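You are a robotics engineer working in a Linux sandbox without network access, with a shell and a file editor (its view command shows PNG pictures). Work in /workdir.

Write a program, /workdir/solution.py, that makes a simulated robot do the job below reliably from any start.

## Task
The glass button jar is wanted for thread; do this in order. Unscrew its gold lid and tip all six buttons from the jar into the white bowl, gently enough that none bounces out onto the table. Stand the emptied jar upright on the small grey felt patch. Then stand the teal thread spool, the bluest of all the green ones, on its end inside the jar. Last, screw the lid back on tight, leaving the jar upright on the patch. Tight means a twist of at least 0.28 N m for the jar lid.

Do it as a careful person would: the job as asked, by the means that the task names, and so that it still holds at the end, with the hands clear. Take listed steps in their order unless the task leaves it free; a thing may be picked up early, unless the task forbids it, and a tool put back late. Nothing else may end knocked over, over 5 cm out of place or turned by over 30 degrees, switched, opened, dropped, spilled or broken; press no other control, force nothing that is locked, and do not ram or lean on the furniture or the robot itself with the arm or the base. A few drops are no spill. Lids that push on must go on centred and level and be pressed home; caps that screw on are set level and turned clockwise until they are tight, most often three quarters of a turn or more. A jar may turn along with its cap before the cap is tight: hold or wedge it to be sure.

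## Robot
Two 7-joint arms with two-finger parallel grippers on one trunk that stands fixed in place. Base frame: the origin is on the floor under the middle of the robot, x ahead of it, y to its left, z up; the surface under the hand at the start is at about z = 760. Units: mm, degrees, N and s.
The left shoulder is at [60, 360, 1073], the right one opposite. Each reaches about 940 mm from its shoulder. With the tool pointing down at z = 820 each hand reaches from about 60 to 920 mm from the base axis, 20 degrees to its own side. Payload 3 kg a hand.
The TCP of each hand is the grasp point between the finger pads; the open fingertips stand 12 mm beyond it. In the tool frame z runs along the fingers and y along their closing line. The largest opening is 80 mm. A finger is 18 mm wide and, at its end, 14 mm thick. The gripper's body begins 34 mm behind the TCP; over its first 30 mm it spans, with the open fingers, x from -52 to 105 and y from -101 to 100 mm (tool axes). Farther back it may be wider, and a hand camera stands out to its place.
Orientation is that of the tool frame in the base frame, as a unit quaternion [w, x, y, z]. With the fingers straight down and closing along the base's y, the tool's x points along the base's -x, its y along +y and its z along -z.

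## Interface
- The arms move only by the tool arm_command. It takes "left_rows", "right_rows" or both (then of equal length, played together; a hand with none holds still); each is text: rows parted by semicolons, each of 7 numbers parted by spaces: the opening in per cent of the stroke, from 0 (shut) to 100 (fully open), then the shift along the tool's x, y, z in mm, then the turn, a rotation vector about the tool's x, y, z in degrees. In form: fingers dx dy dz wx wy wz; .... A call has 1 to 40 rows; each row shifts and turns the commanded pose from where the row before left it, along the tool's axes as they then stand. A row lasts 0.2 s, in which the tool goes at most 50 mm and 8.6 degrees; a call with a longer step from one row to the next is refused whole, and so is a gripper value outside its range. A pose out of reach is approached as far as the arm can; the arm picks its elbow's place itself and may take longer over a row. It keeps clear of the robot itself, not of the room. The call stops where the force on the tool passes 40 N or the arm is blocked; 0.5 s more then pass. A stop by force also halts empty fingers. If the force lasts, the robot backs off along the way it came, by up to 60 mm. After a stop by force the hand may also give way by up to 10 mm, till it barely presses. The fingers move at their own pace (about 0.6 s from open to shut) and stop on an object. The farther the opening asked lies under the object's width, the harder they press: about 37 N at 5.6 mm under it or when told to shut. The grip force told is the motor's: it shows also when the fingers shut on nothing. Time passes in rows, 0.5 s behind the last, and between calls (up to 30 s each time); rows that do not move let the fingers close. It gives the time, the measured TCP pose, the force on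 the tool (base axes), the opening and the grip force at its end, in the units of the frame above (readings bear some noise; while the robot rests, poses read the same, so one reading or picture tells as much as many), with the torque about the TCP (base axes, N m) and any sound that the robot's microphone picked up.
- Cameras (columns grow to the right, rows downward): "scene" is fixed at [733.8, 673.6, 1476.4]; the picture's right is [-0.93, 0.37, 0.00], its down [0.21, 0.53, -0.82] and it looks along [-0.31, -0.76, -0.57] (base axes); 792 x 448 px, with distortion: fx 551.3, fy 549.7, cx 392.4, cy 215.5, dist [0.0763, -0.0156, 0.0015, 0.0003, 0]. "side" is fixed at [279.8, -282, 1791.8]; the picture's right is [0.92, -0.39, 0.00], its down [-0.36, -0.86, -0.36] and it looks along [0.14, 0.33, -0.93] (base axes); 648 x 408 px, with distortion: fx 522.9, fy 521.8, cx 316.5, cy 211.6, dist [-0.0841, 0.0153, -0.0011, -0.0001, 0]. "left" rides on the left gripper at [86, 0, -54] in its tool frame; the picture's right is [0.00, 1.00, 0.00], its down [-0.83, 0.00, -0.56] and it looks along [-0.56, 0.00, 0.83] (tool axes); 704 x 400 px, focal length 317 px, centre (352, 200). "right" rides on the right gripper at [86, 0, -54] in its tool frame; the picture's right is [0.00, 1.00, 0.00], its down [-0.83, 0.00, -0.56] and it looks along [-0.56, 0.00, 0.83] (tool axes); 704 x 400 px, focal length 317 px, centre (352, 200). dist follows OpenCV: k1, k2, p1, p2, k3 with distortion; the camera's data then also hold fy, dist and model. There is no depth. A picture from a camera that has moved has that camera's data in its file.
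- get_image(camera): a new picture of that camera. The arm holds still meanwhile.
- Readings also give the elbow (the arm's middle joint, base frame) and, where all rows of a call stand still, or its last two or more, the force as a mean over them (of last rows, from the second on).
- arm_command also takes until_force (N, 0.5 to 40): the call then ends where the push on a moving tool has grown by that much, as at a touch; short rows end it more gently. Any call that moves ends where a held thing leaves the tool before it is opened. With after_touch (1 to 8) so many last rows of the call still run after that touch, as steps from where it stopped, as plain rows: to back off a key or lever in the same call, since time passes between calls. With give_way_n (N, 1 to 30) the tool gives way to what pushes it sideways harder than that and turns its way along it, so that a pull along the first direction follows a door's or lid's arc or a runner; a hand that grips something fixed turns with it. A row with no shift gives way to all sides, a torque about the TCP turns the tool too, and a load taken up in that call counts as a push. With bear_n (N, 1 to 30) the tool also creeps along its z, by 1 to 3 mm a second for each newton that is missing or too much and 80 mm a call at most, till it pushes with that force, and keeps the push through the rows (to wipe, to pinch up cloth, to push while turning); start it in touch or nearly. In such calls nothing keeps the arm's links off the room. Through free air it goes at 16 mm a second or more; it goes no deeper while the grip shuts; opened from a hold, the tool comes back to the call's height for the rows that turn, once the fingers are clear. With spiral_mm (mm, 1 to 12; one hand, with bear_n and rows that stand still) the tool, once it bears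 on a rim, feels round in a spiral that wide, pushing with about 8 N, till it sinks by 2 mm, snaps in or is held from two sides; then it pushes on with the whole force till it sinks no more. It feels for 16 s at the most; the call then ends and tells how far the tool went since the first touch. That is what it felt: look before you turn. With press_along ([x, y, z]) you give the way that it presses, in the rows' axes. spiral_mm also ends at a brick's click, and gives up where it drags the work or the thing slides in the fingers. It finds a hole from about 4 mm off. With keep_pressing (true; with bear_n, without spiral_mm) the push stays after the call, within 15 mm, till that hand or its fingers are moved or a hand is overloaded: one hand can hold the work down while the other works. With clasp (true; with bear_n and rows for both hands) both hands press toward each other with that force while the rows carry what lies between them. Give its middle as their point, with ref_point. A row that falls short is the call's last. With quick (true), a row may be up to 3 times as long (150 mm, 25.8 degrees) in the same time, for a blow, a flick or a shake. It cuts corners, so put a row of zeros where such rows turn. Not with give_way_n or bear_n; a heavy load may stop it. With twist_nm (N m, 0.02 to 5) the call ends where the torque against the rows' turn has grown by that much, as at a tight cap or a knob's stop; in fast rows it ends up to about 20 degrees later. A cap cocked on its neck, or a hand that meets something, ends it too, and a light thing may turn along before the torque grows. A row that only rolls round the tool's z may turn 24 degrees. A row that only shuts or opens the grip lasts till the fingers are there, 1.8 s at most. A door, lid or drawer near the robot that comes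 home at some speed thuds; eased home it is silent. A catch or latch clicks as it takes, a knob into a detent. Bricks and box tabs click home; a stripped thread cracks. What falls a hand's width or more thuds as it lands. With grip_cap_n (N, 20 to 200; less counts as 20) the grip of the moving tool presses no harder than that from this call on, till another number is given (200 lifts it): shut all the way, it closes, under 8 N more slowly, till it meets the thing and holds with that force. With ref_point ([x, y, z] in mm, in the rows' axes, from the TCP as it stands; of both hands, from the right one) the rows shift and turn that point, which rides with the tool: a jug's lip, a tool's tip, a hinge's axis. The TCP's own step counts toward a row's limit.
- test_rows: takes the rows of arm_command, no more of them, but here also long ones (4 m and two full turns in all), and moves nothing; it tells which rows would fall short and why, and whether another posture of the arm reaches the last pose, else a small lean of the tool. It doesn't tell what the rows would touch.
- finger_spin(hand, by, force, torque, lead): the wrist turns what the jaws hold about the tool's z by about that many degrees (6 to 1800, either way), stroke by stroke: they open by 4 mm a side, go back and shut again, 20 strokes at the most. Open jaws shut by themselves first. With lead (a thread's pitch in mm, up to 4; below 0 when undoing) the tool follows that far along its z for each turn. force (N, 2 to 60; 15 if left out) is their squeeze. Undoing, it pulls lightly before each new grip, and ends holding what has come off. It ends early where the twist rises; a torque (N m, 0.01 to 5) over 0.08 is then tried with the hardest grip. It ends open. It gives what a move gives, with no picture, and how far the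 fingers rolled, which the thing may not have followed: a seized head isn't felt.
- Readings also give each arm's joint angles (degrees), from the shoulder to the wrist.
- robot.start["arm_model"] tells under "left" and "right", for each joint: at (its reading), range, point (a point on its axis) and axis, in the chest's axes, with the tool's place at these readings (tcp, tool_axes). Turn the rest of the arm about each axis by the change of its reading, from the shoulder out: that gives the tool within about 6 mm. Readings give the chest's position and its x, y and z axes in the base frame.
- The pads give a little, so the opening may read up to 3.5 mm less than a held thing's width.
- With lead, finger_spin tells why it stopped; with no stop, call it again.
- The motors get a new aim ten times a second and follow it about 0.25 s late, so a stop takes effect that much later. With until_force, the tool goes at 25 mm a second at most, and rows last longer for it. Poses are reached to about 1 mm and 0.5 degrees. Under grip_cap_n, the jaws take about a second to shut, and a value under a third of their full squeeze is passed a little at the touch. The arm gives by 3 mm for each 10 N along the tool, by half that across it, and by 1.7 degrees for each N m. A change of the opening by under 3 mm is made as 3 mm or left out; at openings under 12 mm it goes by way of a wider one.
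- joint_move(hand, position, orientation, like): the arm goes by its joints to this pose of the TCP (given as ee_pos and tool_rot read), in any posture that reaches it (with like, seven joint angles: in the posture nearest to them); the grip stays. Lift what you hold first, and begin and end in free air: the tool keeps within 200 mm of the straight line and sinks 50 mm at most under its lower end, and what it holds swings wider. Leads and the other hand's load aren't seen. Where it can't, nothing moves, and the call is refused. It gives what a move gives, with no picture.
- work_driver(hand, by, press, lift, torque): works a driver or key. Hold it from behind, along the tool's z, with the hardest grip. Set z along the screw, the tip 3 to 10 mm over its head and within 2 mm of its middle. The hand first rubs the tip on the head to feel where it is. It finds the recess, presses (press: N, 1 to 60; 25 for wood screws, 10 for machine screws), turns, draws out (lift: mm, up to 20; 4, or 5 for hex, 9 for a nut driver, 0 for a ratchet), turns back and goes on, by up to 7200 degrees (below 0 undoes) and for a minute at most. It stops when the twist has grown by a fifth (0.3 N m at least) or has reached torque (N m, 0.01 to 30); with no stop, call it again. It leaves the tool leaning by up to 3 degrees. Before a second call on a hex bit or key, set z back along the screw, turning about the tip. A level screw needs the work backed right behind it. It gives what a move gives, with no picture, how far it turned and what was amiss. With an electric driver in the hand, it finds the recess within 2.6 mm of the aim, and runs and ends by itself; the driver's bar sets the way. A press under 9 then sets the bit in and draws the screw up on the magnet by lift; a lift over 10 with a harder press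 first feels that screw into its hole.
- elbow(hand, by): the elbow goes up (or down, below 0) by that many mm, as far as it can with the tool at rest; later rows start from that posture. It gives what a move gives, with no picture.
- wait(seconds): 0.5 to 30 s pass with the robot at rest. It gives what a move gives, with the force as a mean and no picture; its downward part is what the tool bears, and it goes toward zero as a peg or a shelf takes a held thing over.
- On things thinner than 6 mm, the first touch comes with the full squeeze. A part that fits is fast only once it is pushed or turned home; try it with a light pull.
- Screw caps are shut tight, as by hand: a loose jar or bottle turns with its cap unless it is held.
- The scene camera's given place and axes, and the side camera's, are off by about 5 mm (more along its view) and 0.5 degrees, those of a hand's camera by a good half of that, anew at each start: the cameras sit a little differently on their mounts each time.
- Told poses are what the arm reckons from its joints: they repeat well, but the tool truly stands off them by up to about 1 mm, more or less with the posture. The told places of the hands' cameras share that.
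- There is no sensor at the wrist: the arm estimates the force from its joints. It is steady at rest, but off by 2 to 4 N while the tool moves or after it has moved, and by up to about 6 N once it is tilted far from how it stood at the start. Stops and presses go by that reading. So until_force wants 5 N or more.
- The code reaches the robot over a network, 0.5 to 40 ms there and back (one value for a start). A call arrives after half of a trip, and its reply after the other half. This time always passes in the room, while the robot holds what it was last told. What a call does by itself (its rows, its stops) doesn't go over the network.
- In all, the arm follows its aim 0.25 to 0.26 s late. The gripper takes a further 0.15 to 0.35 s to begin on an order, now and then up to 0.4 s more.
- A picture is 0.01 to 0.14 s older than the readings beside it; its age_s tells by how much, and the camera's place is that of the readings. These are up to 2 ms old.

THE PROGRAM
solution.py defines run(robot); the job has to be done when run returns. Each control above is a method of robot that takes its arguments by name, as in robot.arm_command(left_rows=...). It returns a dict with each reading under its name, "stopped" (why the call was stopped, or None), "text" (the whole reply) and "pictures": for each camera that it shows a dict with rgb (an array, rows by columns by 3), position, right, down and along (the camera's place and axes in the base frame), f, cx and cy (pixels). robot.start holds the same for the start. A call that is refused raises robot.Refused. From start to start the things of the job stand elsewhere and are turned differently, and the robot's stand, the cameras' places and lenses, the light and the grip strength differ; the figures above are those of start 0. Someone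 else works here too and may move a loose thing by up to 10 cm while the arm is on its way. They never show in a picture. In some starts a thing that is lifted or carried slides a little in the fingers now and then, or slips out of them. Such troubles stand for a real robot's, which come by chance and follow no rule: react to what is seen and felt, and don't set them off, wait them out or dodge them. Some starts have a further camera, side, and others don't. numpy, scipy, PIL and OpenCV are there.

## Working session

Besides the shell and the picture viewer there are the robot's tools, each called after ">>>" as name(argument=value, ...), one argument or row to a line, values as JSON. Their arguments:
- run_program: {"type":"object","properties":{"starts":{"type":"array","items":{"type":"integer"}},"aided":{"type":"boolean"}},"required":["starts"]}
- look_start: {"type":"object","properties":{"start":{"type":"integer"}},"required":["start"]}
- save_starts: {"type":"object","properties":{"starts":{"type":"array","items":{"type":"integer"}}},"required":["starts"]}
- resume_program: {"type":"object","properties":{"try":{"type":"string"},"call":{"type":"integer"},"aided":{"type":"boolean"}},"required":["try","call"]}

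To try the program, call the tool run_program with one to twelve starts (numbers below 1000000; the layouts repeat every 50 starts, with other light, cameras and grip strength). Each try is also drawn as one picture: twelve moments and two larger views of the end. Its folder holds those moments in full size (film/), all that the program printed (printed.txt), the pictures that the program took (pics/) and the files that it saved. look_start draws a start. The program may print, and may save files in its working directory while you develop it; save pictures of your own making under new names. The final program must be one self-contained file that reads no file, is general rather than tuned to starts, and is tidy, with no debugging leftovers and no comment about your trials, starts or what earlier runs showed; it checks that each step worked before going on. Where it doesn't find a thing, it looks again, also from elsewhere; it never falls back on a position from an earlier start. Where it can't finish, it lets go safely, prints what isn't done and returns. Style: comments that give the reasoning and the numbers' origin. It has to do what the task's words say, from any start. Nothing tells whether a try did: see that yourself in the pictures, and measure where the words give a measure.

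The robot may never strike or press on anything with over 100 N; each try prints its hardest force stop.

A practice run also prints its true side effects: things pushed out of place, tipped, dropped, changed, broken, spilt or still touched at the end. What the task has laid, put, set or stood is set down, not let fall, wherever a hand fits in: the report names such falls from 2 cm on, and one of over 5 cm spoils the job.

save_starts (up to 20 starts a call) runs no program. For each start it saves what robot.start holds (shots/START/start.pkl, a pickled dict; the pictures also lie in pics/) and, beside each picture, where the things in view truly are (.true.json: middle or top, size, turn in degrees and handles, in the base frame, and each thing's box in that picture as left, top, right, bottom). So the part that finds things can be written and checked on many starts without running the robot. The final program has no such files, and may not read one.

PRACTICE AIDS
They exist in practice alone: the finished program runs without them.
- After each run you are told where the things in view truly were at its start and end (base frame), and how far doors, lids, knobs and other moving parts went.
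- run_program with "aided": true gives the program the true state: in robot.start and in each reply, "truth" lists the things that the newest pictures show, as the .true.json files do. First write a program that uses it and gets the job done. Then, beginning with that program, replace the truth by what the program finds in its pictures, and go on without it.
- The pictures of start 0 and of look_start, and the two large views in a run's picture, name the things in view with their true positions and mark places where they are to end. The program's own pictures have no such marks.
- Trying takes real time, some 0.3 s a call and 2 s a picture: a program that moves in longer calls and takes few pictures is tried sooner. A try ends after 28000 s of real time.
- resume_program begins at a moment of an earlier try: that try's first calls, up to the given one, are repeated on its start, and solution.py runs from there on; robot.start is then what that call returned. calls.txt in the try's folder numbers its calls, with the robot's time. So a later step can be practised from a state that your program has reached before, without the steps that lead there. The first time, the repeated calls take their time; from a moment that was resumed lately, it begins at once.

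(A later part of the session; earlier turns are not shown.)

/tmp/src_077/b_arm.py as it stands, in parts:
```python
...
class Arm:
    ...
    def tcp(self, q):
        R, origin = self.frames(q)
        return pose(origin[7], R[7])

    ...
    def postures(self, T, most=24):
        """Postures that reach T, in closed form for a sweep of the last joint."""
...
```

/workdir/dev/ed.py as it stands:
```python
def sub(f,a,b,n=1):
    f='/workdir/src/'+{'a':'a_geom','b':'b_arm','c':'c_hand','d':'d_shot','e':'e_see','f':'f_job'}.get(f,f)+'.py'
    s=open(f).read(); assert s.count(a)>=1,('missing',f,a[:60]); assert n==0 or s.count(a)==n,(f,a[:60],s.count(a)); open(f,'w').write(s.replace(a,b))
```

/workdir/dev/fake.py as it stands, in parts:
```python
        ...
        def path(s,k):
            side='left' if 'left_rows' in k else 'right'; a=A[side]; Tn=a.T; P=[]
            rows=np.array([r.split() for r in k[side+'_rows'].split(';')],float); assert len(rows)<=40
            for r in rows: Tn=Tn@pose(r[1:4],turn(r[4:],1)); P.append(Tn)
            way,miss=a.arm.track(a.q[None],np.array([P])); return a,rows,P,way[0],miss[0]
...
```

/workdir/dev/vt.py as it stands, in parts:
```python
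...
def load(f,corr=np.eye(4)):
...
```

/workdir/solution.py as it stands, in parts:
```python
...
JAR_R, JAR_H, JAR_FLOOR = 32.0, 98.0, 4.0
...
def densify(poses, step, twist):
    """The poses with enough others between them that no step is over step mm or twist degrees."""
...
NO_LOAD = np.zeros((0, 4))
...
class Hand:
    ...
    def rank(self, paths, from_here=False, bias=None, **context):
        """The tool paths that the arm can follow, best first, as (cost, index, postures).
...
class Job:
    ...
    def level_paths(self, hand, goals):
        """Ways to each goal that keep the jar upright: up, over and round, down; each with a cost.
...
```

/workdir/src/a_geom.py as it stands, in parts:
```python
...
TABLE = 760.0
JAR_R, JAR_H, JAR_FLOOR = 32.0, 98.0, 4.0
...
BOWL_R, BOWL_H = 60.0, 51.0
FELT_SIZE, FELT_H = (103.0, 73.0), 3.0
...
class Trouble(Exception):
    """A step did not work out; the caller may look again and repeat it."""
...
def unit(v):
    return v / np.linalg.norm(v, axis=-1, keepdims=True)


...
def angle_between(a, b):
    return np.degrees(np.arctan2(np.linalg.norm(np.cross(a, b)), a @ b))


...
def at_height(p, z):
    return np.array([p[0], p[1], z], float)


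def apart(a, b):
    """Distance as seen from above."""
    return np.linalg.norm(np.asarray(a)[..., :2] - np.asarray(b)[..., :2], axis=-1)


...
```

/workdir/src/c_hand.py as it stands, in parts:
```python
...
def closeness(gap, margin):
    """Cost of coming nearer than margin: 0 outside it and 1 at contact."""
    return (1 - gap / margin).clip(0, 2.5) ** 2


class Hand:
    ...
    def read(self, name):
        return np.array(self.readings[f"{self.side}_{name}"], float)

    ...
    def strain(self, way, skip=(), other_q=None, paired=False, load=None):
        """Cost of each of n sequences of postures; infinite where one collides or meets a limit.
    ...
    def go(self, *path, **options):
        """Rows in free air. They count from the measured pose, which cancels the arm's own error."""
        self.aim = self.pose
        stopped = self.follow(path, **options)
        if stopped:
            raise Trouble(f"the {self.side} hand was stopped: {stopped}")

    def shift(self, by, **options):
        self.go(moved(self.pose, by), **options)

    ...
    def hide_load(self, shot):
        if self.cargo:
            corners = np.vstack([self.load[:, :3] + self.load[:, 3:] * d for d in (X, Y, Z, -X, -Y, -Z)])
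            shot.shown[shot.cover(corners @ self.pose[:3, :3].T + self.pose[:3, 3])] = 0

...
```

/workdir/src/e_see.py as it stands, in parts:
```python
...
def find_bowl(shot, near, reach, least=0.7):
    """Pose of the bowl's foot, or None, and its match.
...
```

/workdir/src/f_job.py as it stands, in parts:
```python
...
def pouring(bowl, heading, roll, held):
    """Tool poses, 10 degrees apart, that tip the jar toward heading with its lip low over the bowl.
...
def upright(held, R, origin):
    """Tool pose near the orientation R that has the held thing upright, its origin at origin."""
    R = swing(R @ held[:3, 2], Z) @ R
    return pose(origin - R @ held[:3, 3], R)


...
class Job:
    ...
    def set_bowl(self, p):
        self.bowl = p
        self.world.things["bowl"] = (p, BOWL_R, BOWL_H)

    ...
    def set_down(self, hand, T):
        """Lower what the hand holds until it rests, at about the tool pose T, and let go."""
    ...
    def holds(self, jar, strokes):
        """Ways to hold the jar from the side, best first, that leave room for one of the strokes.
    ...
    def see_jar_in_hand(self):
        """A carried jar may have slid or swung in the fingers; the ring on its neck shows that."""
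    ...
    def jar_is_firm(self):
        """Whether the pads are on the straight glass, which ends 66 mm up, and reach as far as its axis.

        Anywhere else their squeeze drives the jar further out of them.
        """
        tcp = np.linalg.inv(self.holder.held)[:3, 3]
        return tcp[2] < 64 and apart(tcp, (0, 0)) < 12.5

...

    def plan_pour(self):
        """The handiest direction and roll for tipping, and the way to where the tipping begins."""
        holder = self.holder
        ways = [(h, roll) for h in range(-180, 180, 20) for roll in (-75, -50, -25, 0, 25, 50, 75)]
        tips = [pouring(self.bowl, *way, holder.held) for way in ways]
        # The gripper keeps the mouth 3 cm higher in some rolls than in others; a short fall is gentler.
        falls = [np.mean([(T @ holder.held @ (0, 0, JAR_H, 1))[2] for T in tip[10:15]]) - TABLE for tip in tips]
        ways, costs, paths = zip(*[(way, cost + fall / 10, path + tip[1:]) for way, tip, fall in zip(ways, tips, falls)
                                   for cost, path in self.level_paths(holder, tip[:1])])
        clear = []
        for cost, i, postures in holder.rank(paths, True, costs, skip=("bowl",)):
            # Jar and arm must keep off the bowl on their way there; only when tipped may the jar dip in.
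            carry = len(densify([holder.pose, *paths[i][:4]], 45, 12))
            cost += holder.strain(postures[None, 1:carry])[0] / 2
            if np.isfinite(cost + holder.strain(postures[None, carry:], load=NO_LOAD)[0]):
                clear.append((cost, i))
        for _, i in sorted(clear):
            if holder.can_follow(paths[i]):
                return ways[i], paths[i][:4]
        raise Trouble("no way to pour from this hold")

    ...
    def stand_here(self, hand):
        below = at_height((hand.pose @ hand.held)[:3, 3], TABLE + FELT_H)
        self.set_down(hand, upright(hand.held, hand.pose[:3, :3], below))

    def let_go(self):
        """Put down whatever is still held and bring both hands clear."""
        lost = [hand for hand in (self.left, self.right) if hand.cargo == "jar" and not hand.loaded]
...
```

```bash
cd /workdir && grep -h "TEXT" runs/0[4-9]*/log.txt runs/1*/log.txt | sed 's/  */ /g' | cut -c1-260 | tail -12; grep -l "fell short" runs/0[6-9]*/printed.txt runs/1*/printed.txt; grep -n "TEXT" dev/dbg.py | cut -c1-260; sed -n 8,48p src/c_hand.py; sed -n '/def release_jar/,/def workplaces/p' src/f_job.py; sed -n '/^def densify/,/^def /p' src/a_geom.py
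```

```text
 187 293.3 TEXT heard: thud, thud
 130 198.7 TEXT heard: thud, thud
 291 431.6 TEXT right hand out of reach, approached as far as the arm can: row 1 (row 1: the arm is stretched; short by 3.0 mm and 0.0 degrees)
 553 823.7 TEXT left hand out of reach, approached as far as the arm can: row 14 (row 14: the arm would meet the robot's body; short by 11.0 mm and 1.0 degrees)
 556 830.5 TEXT left hand out of reach, approached as far as the arm can: row 14 (row 14: the arm would meet the robot's body; short by 11.0 mm and 1.0 degrees)
 559 837.0 TEXT left hand out of reach, approached as far as the arm can: row 14 (row 14: the arm would meet the robot's body; short by 11.0 mm and 1.0 degrees)
 136 208.1 TEXT heard: thud, thud
 130 201.4 TEXT heard: thud
 131 210.0 TEXT heard: thud, thud, thud
 133 209.7 TEXT heard: thud
 133 210.0 TEXT heard: thud
 174 262.6 TEXT right hand out of reach, approached as far as the arm can: row 1 (row 1: the arm is stretched; short by 3.0 mm and 0.0 degrees)
runs/060_start121/printed.txt
runs/075_start183/printed.txt
runs/101_start418/printed.txt
45:                    if k != 'test_rows' and any(w in line for w in ('sound', 'heard', 'out of reach', 'thud', 'click')): log('TEXT', line[:160])
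class Hand:
    """Plans and makes the moves of one arm, and takes its pictures."""

    def __init__(self, robot, side, readings, world):
        self.robot, self.side, self.readings, self.world = robot, side, readings, world
        self.arm = Arm(robot.start, side)
        self.other = None
        out = np.sign(self.arm.shoulder[1])   # out of the way is high up and outside the shoulder
        self.rest_pose = pose((300, 500 * out, 1150), tool(20 * out, -25))
        self.cargo = None          # name of what is held,
        self.width = 0.0           # its width between the fingers,
        self.held = np.eye(4)      # its pose in the tool frame
        self.load = NO_LOAD        # and the balls that cover it
        self.grip = 100.0
        self.aim = self.pose   # rows count from the commanded pose, so it is tracked here
        self.mount = np.linalg.inv(self.pose) @ told_pose(robot.start["pictures"][side])
        self.correction = None   # the camera's true place in its told frame, once measured
        self.gains = None        # its white balance

    def read(self, name):
        return np.array(self.readings[f"{self.side}_{name}"], float)

    @property
    def pose(self):
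        return pose(self.read("ee_pos"), Rotation.from_quat(np.roll(self.read("tool_rot"), -1)).as_matrix())

    @property
    def q(self):
        return np.radians(self.read("joint angles"))

    def holds(self, width):
        """Whether the shut fingers rest on something this wide; pads give by up to 3.5 mm."""
        return width - 5 < self.read("opening") < width + 2.5

    @property
    def loaded(self):
        """Whether the cargo is still between the fingers, if only by its neck or its edge."""
        return self.cargo is not None and self.read("opening") > self.width / 2

    # ---- planning

    def release_jar(self):
        """Open the holder and draw it back the way it came, or upward if the arm has no room for that."""
        holder = self.holder
        if holder.cargo and self.hold:
            self.set_jar(self.jar)
        holder.fingers(80)
        self.hold = None
        back = unit(at_height(-holder.pose[:3, 2], 0))
        paths = [[moved(holder.pose, d * back + 3 * Z), moved(holder.pose, d * back + up * Z)]
                 for d, up in ((75, 60), (45, 80), (5, 90))]
        first, last = next(filter(holder.can_follow, paths), paths[-1])
        # A stretched arm swerves by 15 mm if it sets off briskly, and would brush the jar.
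        shift = (first - holder.pose)[:3, 3]
        holder.go(*(moved(holder.pose, s * s * shift) for s in np.linspace(0, 1, 30)[1:]), last, step=15)

    def see_jar_in_hand(self):
        """A carried jar may have slid or swung in the fingers; the ring on its neck shows that."""
        holder = self.holder
        shot = holder.shoot()
        T = find_held_ring(shot, holder.pose, holder.pose @ holder.held)
        if not holder.loaded:
            raise Trouble("the jar slipped out")
        if T is not None:
            holder.held = np.linalg.inv(holder.pose) @ T
            holder.load = carried(holder.held, JAR_BALLS)
        return shot

    def jar_is_firm(self):
        """Whether the pads are on the straight glass, which ends 66 mm up, and reach as far as its axis.

        Anywhere else their squeeze drives the jar further out of them.
        """
        tcp = np.linalg.inv(self.holder.held)[:3, 3]
        return tcp[2] < 64 and apart(tcp, (0, 0)) < 12.5

    def lift_jar(self):
        """Lift the held jar clear of the table, and make sure that it has come along."""
        holder = self.holder
        self.hold = None
        holder.shift(22 * Z, step=8)
        self.see_jar_in_hand()
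        if not self.jar_is_firm():
            self.stand_here(holder)
            raise Trouble("the jar slid in the fingers")

    def workplaces(self, near, strokes=()):
def densify(poses, step, twist):
    """The poses with enough others between them that no step is over step mm or twist degrees."""
    out = [poses[0]]
    for a, b in zip(poses, poses[1:]):
        shift = b[:3, 3] - a[:3, 3]
        spin = Rotation.from_matrix(a[:3, :3].T @ b[:3, :3]).as_rotvec(degrees=True)
        n = max(1, int(np.ceil(max(np.linalg.norm(shift) / step, np.linalg.norm(spin) / twist) - 1e-6)))
        parts = np.arange(1, n + 1)[:, None] / n
        turns = Rotation.from_rotvec(parts * spin, degrees=True).as_matrix()
        out += [pose(a[:3, 3] + s * shift, a[:3, :3] @ R) for s, R in zip(parts, turns)]
    return out
```

```bash
cd /workdir && grep -h "TEXT.*out of reach" runs/*/log.txt | sed 's/  */ /g; s/approached as far as the arm can//' | cut -c1-170 | tail -14; ./lg 075_start183 288 293 | head -20; awk '$1>=290 && $1<=292' runs/075_start183/poses.txt | cut -c1-220; grep -n "def route" -A45 src/c_hand.py | cut -d- -f2- | head -60
```

```text
 131 208.1 TEXT right hand out of reach, : row 1 (row 1: the arm is stretched; short by 11.0 mm and 0.0 degrees)
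 133 209.6 TEXT right hand out of reach, : row 1 (row 1: the arm is stretched; short by 11.0 mm and 0.0 degrees)
 135 211.0 TEXT right hand out of reach, : row 1 (row 1: the arm is stretched; short by 11.0 mm and 0.0 degrees)
 144 218.7 TEXT right hand out of reach, : row 1 (row 1: the arm is stretched; short by 11.0 mm and 0.0 degrees)
 146 220.1 TEXT right hand out of reach, : row 1 (row 1: the arm is stretched; short by 11.0 mm and 0.0 degrees)
 148 221.5 TEXT right hand out of reach, : row 1 (row 1: the arm is stretched; short by 11.0 mm and 0.0 degrees)
 331 483.9 TEXT left hand out of reach, : row 1 (row 1: the arm can't take that pose from this posture; short by 0.0 mm and 3.0 degrees)
 319 443.0 TEXT right hand out of reach, : row 1 (row 1: the arm would meet the other arm; short by 11.0 mm and 0.0 degrees)
 320 443.7 TEXT right hand out of reach, : row 1 (row 1: the arm would meet the other arm; short by 23.0 mm and 0.0 degrees)
 291 431.6 TEXT right hand out of reach, : row 1 (row 1: the arm is stretched; short by 3.0 mm and 0.0 degrees)
 553 823.7 TEXT left hand out of reach, : row 14 (row 14: the arm would meet the robot's body; short by 11.0 mm and 1.0 degrees)
 556 830.5 TEXT left hand out of reach, : row 14 (row 14: the arm would meet the robot's body; short by 11.0 mm and 1.0 degrees)
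 559 837.0 TEXT left hand out of reach, : row 14 (row 14: the arm would meet the robot's body; short by 11.0 mm and 1.0 degrees)
 174 262.6 TEXT right hand out of reach, : row 1 (row 1: the arm is stretched; short by 3.0 mm and 0.0 degrees)
114:    def route(self, goal):
        """Postures that lead to goal in straight joint moves: directly, by one detour, or none."""
        def legs(vias, n):
            part = np.linspace(0, 1, n + 1)[1:, None]
            vias = vias[:, None]
            way = np.concatenate([self.q + part * (vias - self.q), vias + part * (goal - vias)], 1)
            return way[:, cramped * n // 3:]

        # An arm that stands too near a limit or a thing is let off for the first stretch.
        cramped = int(np.isinf(self.strain(self.q[None, None])[0]))
        middle = (self.q + goal) / 2
        n = int(np.degrees(abs(goal - self.q).max()) / 4) + 4
        ends = self.strain(np.array([[self.q, goal]]))[0]
        direct = self.strain(legs(middle[None], n))[0]
        if direct < min(ends, 10) + 1:
            return [goal]
        for spread in (0.35, 0.7, 1.1):
            vias = middle + spread * RANDOM.normal(size=(50, 7))
            vias[::2, 1] -= spread   # a shoulder drawn back lifts the whole arm
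            vias = vias.clip(self.arm.low + 0.15, self.arm.high - 0.15)
            cost = np.concatenate([self.strain(legs(part, n + 10)) for part in np.array_split(vias, 5)])
            cost += 0.15 * (abs(vias - self.q) + abs(goal - vias) - abs(goal - self.q)).sum(1)
            if cost.min() < direct:
                return [vias[cost.argmin()], goal]
            if np.isfinite(direct):
                return [goal]
        return []

    # ---- moving

    def note(self, reply):
        self.readings.update(reply)
        if "left the tool" in (reply["stopped"] or ""):   # only once the fingers rest does their opening tell
            self.readings.update(self.robot.wait(seconds=1))
        if reply["stopped"]:   # a stop makes the measured poses of both hands the commanded ones
            self.aim, self.other.aim = self.pose, self.other.pose
        return reply["stopped"]

    def try_travel(self, goal, T):
        """Go through free air to T in the posture goal, in hops short enough to keep to the route.

        Tells whether the arm got there.
        """
        hops = []
        for via in self.route(goal):
            last = hops[-1] if hops else self.q
```

```bash
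cd /workdir && ./lg 060_start121 286 293 | head -16; awk '$1>=289 && $1<=292' runs/060_start121/poses.txt | cut -c1-220; python3 - <<'EOF'
import sys,pickle; sys.path.insert(0,'/workdir')
G={'__name__':'x'}; import glob; exec('\n'.join(open(f).read() for f in sorted(glob.glob('/workdir/src/*.py'))),G)
st=pickle.load(open('shots/0/start.pkl','rb')); a=G['Arm'](st,'right'); import numpy as np
print(np.degrees(a.low),np.degrees(a.high))
EOF
grep -n "def track\|def follow" -A22 src/b_arm.py | cut -d- -f2- | head -50; sed -n '/def rank/,/def route/p' src/c_hand.py | tail -18
```

```text
 287 390.5 right.fingers 70 opening 69.8 
 289 393.8 grip_lid [326.9 456.6 867.]
 289 393.8 take right lid T[326.9 456.6 867.]  54
 290 395.4 right.fingers 0 opening 53.3 
 290 395.4 <grip_lid -> [327.2 456.7 867.] 
 292 398.8 right.fingers 70 opening 70.2 
289 arm_c L [325.2,463.0,815.8] o61.9 F[1.4,-1.0,1.4] M[0.18,0.35,-0.06] q[-53,30,-2,146,55,86,3] R [327.0,455.3,867.9] o69.8 F[1.6,-0.6,0.0] M[0.06,0.29,0.06] q[42,87,73,48,-70,56,-14]
290 arm_c L [325.3,463.2,815.8] o61.9 F[1.5,0.4,0.3] M[0.12,0.29,-0.14] q[-53,30,-2,146,55,86,3] R [327.3,455.6,868.1] o53.3 F[-0.3,-1.0,0.0] M[-0.08,0.15,0.0] q[42,87,73,47,-70,56,-14]
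291 arm_c L [325.7,463.2,815.7] o61.9 F[4.1,0.7,-0.1] M[-0.1,0.37,-0.23] q[-53,30,-2,145,55,86,4] R [326.1,455.9,867.8] o53.3 F[1.0,-2.7,-0.2] M[0.05,0.53,0.31] q[45,79,60,52,-77,53,35]
292 arm_c L [325.2,462.9,815.6] o61.9 F[1.2,-1.4,0.4] M[0.09,0.26,-0.11] q[-53,30,-2,146,55,86,3] R [326.3,455.9,868.6] o70.2 F[2.3,-1.1,-1.3] M[0.05,0.25,0.06] q[45,79,60,52,-77,53,35]
[-164.  -99. -164.   25. -164.  -33. -209.] [164.  99. 164. 174. 164. 179. 119.]
108:    def track(self, q, paths):
        """Follow n tool paths from n postures with least joint motion, much as rows do.

        Gives the postures on the way and the worst miss of each path in mm.
        """
        lever = 300.0   # mm that count as much as one radian
        way, miss = [], np.zeros(len(q))
        for T in paths.swapaxes(0, 1):
            for _ in range(3):
                R, origin = self.frames(q)
                spin = np.cross(R[:, 7], T[:, :3, :3], axis=1).sum(2) / 2
                error = np.hstack([(T[:, :3, 3] - origin[:, 7]) / lever, spin])
                axes = np.stack([R[:, i + 1, :, 1] if i % 2 else self.sense * R[:, i + 1, :, 2]
                                 for i in range(7)], 1)
                J = np.concatenate([np.cross(axes, origin[:, 7:] - origin[:, 1:]) / lever, axes], 2)
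                step = J @ np.linalg.solve(J.swapaxes(1, 2) @ J + 1e-3 * np.eye(6), error[..., None])
                q = (q + step[..., 0].clip(-0.3, 0.3)).clip(self.low, self.high)
            miss = np.maximum(miss, lever * np.linalg.norm(error, axis=1))
            way.append(q)
        return np.stack(way, 1), miss


# ---------------------------------------------------------------- the room
        padded = np.array([path + path[-1:] * (length - len(path)) for path in paths])
        way, miss = self.arm.track(np.concatenate(starts), padded[owner])
        way, owner = way[miss < 8], owner[miss < 8]
        if not len(owner):
            return []
        judged = way[:, 1:] if from_here else way
        cost = np.concatenate([self.strain(part, **context)
                               for part in np.array_split(judged, 1 + judged[..., 0].size // 2000)])
        cost += 0.15 * abs(way[:, 0] - self.q).sum(1) + 0.1 * abs(np.diff(way, axis=1)).sum((1, 2))
        if bias is not None:
            cost += np.array(bias)[owner]
        best = {}
        for i in np.argsort(cost):
            if np.isfinite(cost[i]):
                best.setdefault(owner[i], (cost[i], owner[i], way[i]))
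        return list(best.values())

    def route(self, goal):
```

```bash
cd /workdir && cat > /tmp/e.py <<'EOF'
exec(open('dev/ed.py').read())
s=open('src/f_job.py').read()
a=s.index("        holder = self.holder\n        for stage, end, twist in ((0, 6, 5)"); b=s.index("    def plan_pour")
s=s[:a]+'''        holder, poses = self.holder, []
        try:
            for stage, end, twist in ((0, 6, 5), (6, 9, 5), (9, 17, 1.5)):
                shot = self.see_jar_in_hand()
                holder.hide_load(shot)
                bowl, _ = find_bowl(shot, self.bowl, 15, least=0.3)
                if bowl is not None:
                    self.set_bowl(bowl[:3, 3])
                poses = pouring(self.bowl, *way, holder.held)
                if not self.jar_is_firm():
                    raise Trouble("the jar slid in the fingers")
                if bowl is None and doubt:
                    return False
                holder.go(*poses[stage + 1:end + 1], step=3 * twist, twist=twist)
            holder.go(*poses[:-5:-1], *poses[-3:], twist=5)   # rocking back and forth frees a jam in the neck
        finally:
            # However far it got, it goes back the way it came, unless the jar has slid and not been seen since.
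            if holder.loaded and (holder.holds(2 * JAR_R) or not self.jar_is_firm()):
                tilt = angle_between((holder.pose @ holder.held)[:3, 2], Z)
                holder.go(*poses[:round(tilt / 10)][::-1], step=20, twist=7)
        self.see_jar_in_hand()
        return True

'''+s[b:]
open('src/f_job.py','w').write(s)
sub('f','''            cost += holder.strain(postures[None, 1:carry])[0] / 2
''','''            cost += holder.strain(postures[None, 1:carry])[0] / 2
            # The way shifts with each look at the bowl. An elbow bent by 60 degrees has 3 cm of reach to spare.
            cost += 8 * closeness(np.degrees(postures[:, 3].min()) - 25, 35)
''')
sub('f','''        below = at_height((hand.pose @ hand.held)[:3, 3], TABLE + FELT_H)
        self.set_down(hand, upright(''','''        below = at_height((hand.pose @ hand.held)[:3, 3], TABLE + FELT_H)
        if apart(below, self.bowl) < BOWL_R + 20:   # drawn in a little, the arm has more ways to go on
            hand.shift(30 * Z + 40 * unit(at_height(hand.arm.shoulder - below, 0)), step=10)
            raise Trouble("the bowl is under the jar")
        self.set_down(hand, upright(''')
EOF
mkdir -p /tmp/old && cp src/*.py /tmp/old/ && python3 /tmp/e.py && ./mk && sed -n 25,200p dev/fake.py | tail -22 | cut -c1-260
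```

```text
2452 solution.py
        ax,ac=toward(-59),toward(31); u,v=np.meshgrid(np.arange(-24,25,1.5),np.arange(-17,18,1.5)); B=u.reshape(-1,1)*ax+v.reshape(-1,1)*ac+at_height(sp,777.5)
        return np.vstack([B-34.5*ac,B-69*ac,B-62*ax-20*ac])
    G.update(table_tint=lambda p:np.ones(3,np.float32),goldness=lambda s:None,tealness=lambda s,d:None,open_side_up=lambda *a:False,fit_outline=fit,obstacles_round=obstacles,
      find_lid=lambda shot,z,near,reach,*a,**k:seen(shot,'lid',near,reach) if abs(O['lid'][2,3]-z)<20 else None,
      find_held_ring=lambda *a:O['jar'].copy(),
      find_ring=lambda shot,b,near,reach,*a:seen(shot,'jar',near,reach,82),
      find_bowl=lambda shot,near,reach,least=0:(lambda t:(t,.6*(t is not None)))(seen(shot,"bowl",near,reach,51) if not least else O["bowl"].copy()),
      find_felt=lambda shot,near,reach,*a:(lambda t:(t,.8*(t is not None)))(seen(shot,'felt',near,reach)),
      find_spool=lambda shot,near,reach,divide:seen(shot,'spool',near,reach),
      bluest_green=lambda shot,near,reach:(O['spool'][:3,3].copy(),.7*(seen(shot,'spool',near,reach) is not None),.4),
      spool_lean=lambda shot,jar:(5 if n%2 and not St.setdefault("rock",[]) and not St["rock"].append(1) else 0) if apart(O["spool"][:3,3],O["jar"][:3,3])<20 else None,
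      buttons_in=lambda *a:0,dark_spots=lambda s,p,r:np.tile(p,(99,1)))
    exec(open('/workdir/dev/dbg.py').read().replace("pickle.dump(p,","(p,").replace("open(name, 'wb')","0"),G)
    os.makedirs(f'/tmp/fake/{n}',exist_ok=True); os.chdir(f'/tmp/fake/{n}'); out=io.StringIO(); t0=time.process_time()
    with contextlib.redirect_stdout(out): G['run'](R())
    l=(np.linalg.inv(O['felt'])@O['jar'][:,3])[:2]
    L=[x for x in out.getvalue().strip().split('\n') if not x.startswith('The lid is')]
    return f"{n}: t {St['t']:.0f} cpu {time.process_time()-t0:.0f} calls {G['DBG']['calls']} felt {l.round()} tilt {St['tilt']:.0f} fall {St.get('fall',0):.0f} turn {St['turn']:.0f} | "+' / '.join(dict.fromkeys(L))[-330:]
if __name__=='__main__':
    from multiprocessing import Pool
    with Pool(2,maxtasksperchild=1) as p:
        for r in p.imap(one,[int(x) for x in sys.argv[1:]]): print(r,flush=True)
```

```bash
cd /workdir && cat > /tmp/m.py <<'EOF'
import os
os.environ['OMP_NUM_THREADS']=os.environ['OPENBLAS_NUM_THREADS']='1'
import sys,pickle,glob,re
sys.path.insert(0,'/workdir')
import solution as S
from solution import *
class U(pickle.Unpickler):
    def find_class(s,m,n):
        return getattr(S,n) if hasattr(S,n) and not m.startswith('numpy') else super().find_class(m,n)
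first=pickle.load(open('dev/pics0.pkl','rb')); st0=pickle.load(open('shots/0/start.pkl','rb'))
done=set()
for f in sorted(glob.glob('runs/0[6-9]*/state_*_pour.st')+glob.glob('runs/1*/state_*_pour.st'),reverse=True):
    n=int(re.search(r'start(\d+)',f)[1])%50
    if n in done: continue
    d,hands,world,start=U(open(f,'rb')).load()
    if hands['right'].get('cargo')!='jar': continue
    class R: start=dict(st0,**{k:v for k,v in start.items() if v is not None},pictures=first)
    job=Job(R); job.__dict__.update(d); job.world.__dict__.update(world)
    for h in (job.left,job.right): h.__dict__.update(hands[h.side])
    h=job.right; rd=h.readings
    if 'right_ee_pos' not in start: print('no readings',list(start)[:5]); break
    rd['left_joint angles']=[-34,-34,5,137,-2,102,-11]
    done.add(n)
    ways=[(a,r) for a in range(-180,180,20) for r in (-75,-50,-25,0,25,50,75)]
    tips=[pouring(job.bowl,*w,h.held) for w in ways]
    falls=[np.mean([(T@h.held@(0,0,JAR_H,1))[2] for T in t[10:15]])-TABLE for t in tips]
    W,F,C,P=zip(*[(w,fl,c+fl/10,p+t[1:]) for w,t,fl in zip(ways,tips,falls) for c,p in job.level_paths(h,t[:1])])
    o=[]
    for cost,i,post in h.rank(P,True,C,skip=('bowl',)):
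        carry=len(densify([h.pose,*P[i][:4]],45,12)); cost+=h.strain(post[None,1:carry])[0]/2
        if np.isfinite(cost+h.strain(post[None,carry:],load=NO_LOAD)[0]):
            q4=np.degrees(post[:,3].min()); o.append((cost,cost+8*closeness(q4-25,35),W[i],round(F[i]),round(q4)))
    if not o: print(n,'none'); continue
    a,b=min(o),min(o,key=lambda x:x[1])
    print(n,a[2:],'' if a is b else ('->',b[2:],round(b[0]-a[0],1)),flush=True)
EOF
timeout 550 python3 /tmp/m.py 2>&1 | tr '\n' ';'; grep -n "def state_of" -A10 dev/dbg.py
```

```text
no readings ['arm_model', 'chest position'];91:    def state_of(j):
92-        d = {k: tuple(v._replace(holder=None)) if isinstance(v, Hold) else v for k, v in j.__dict__.items() if k not in ('left', 'right', 'world', 'robot', 'worker', 'holder')}
93-        hands = {h.side: {k: v for k, v in h.__dict__.items() if k not in ('robot', 'other', 'world', 'readings', 'arm')} for h in (j.left, j.right)}
94-        return d, hands, j.world.__dict__, dict(arm_model=robot.start.get('arm_model'), **{'chest position': robot.start.get('chest position')})
95-    for name, f in list(Job.__dict__.items()):
96-        if callable(f) and name not in QUIET and not name.startswith('__'): trace(Job, name, name in BRIEF)
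97-    for name in ('rank', 'fingers', 'feel', 'try_travel'): trace(Hand, name, True)
98-    for name in GLOBALS:
99-        if name in globals(): trace(globals(), name, True)
100-    shoot = Hand.shoot
101-    def shoot2(h):
```

```bash
cd /workdir && python3 - <<'EOF'
s=open('/tmp/m.py').read()
s=s.replace("""    if 'right_ee_pos' not in start: print('no readings',list(start)[:5]); break
""","""    c=int(f.split('_')[-2]); L=[l for l in open(os.path.dirname(f)+'/poses.txt') if int(l.split()[0])<=c][-1]
    q=[float(x) for x in re.findall(r'q\\[([^\\]]*)\\]',L)[1].split(',')]; T=h.arm.tcp(np.radians(q))
    rd['right_joint angles']=q; rd['right_ee_pos']=T[:3,3]+22*Z; rd['right_tool_rot']=np.roll(Rotation.from_matrix(T[:3,:3]).as_quat(),1)
""")
open('/tmp/m.py','w').write(s)
EOF
timeout 560 python3 /tmp/m.py 2>&1 | tr '\n' ';'
```

```text
19 ((60, -75), 117, 106) ;18 ((-40, -25), 89, 46) ;10 ((0, 0), 89, 69) ;17 ((-40, -25), 90, 87) ;Traceback (most recent call last):;  File "/tmp/m.py", line 21, in <module>;    c=int(f.split('_')[-2]); L=[l for l in open(os.path.dirname(f)+'/poses.txt') if int(l.split()[0])<=c][-1];                               ~~~~~~~~~~~~~~~~~~~~~~~~~~~~~~~~~~~~~~~~~~~~~~~~~~~~~~~~~~~~~~~~~~~~~~~~~~^^^^;IndexError: list index out of range;
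```

```bash
cd /workdir && sed -i "s|    d,hands,world,start=U(open(f,'rb')).load()|    if not glob.glob(os.path.dirname(f)+'/state_0_survey.st') or not os.path.exists(os.path.dirname(f)+'/poses.txt'): continue\n&|" /tmp/m.py && timeout 560 python3 /tmp/m.py 2>&1 | tr '\n' ';'
```

```text
19 ((60, -75), 117, 106) ;18 ((-40, -25), 89, 46) ;10 ((0, 0), 89, 69) ;17 ((-40, -25), 90, 87) ;11 ((-60, -25), 90, 119) ;8 ((-60, -25), 89, 79) ;39 ((-60, -25), 89, 114) ;31 ((-60, -25), 90, 121) ;14 ((-60, -25), 89, 114) ;1 ((-80, -25), 89, 115) ;13 ((-60, -25), 89, 112) ;12 ((-60, -50), 99, 124) ;9 ((-80, -25), 89, 102) ;38 ((-20, -50), 99, 105) ;32 ((-140, -75), 115, 111) ;25 ((-80, -25), 89, 120) ;16 ((0, -25), 90, 97) ;5 ((-60, -25), 89, 121) ;28 ((-40, -25), 89, 106) ;37 ((-60, -25), 90, 122) ;36 ((0, -25), 89, 74) ;35 ((-80, -75), 116, 122) ;34 ((-120, -25), 89, 67) ;33 ((-80, -25), 89, 113) ;30 ((-60, -25), 90, 111) ;29 ((-140, -75), 117, 47) ('->', ((160, -75), 117, 117), np.float64(0.5));27 ((-60, -50), 98, 121) ;26 ((-60, -25), 89, 110) ;24 ((-60, -50), 99, 98) ;23 ((-140, -75), 117, 119) ;22 ((-60, -25), 90, 94) ;21 ((-20, -25), 89, 99) ;20 ((-20, 0), 89, 108) ;15 ((-60, -25), 89, 97) ;7 ((-60, -25), 89, 97) ;6 ((60, -75), 116, 113) ;4 ((-80, -25), 89, 105) ;2 ((-60, -25), 89, 121) ;0 ((80, 25), 89, 46) ('->', ((80, 0), 89, 85), np.float64(0.1));3 ((0, -25), 89, 66) ;
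```

```bash
cd /workdir && cp solution.py dev/solution_102.py && ./mk d
```

```text
2589 solution.py
```

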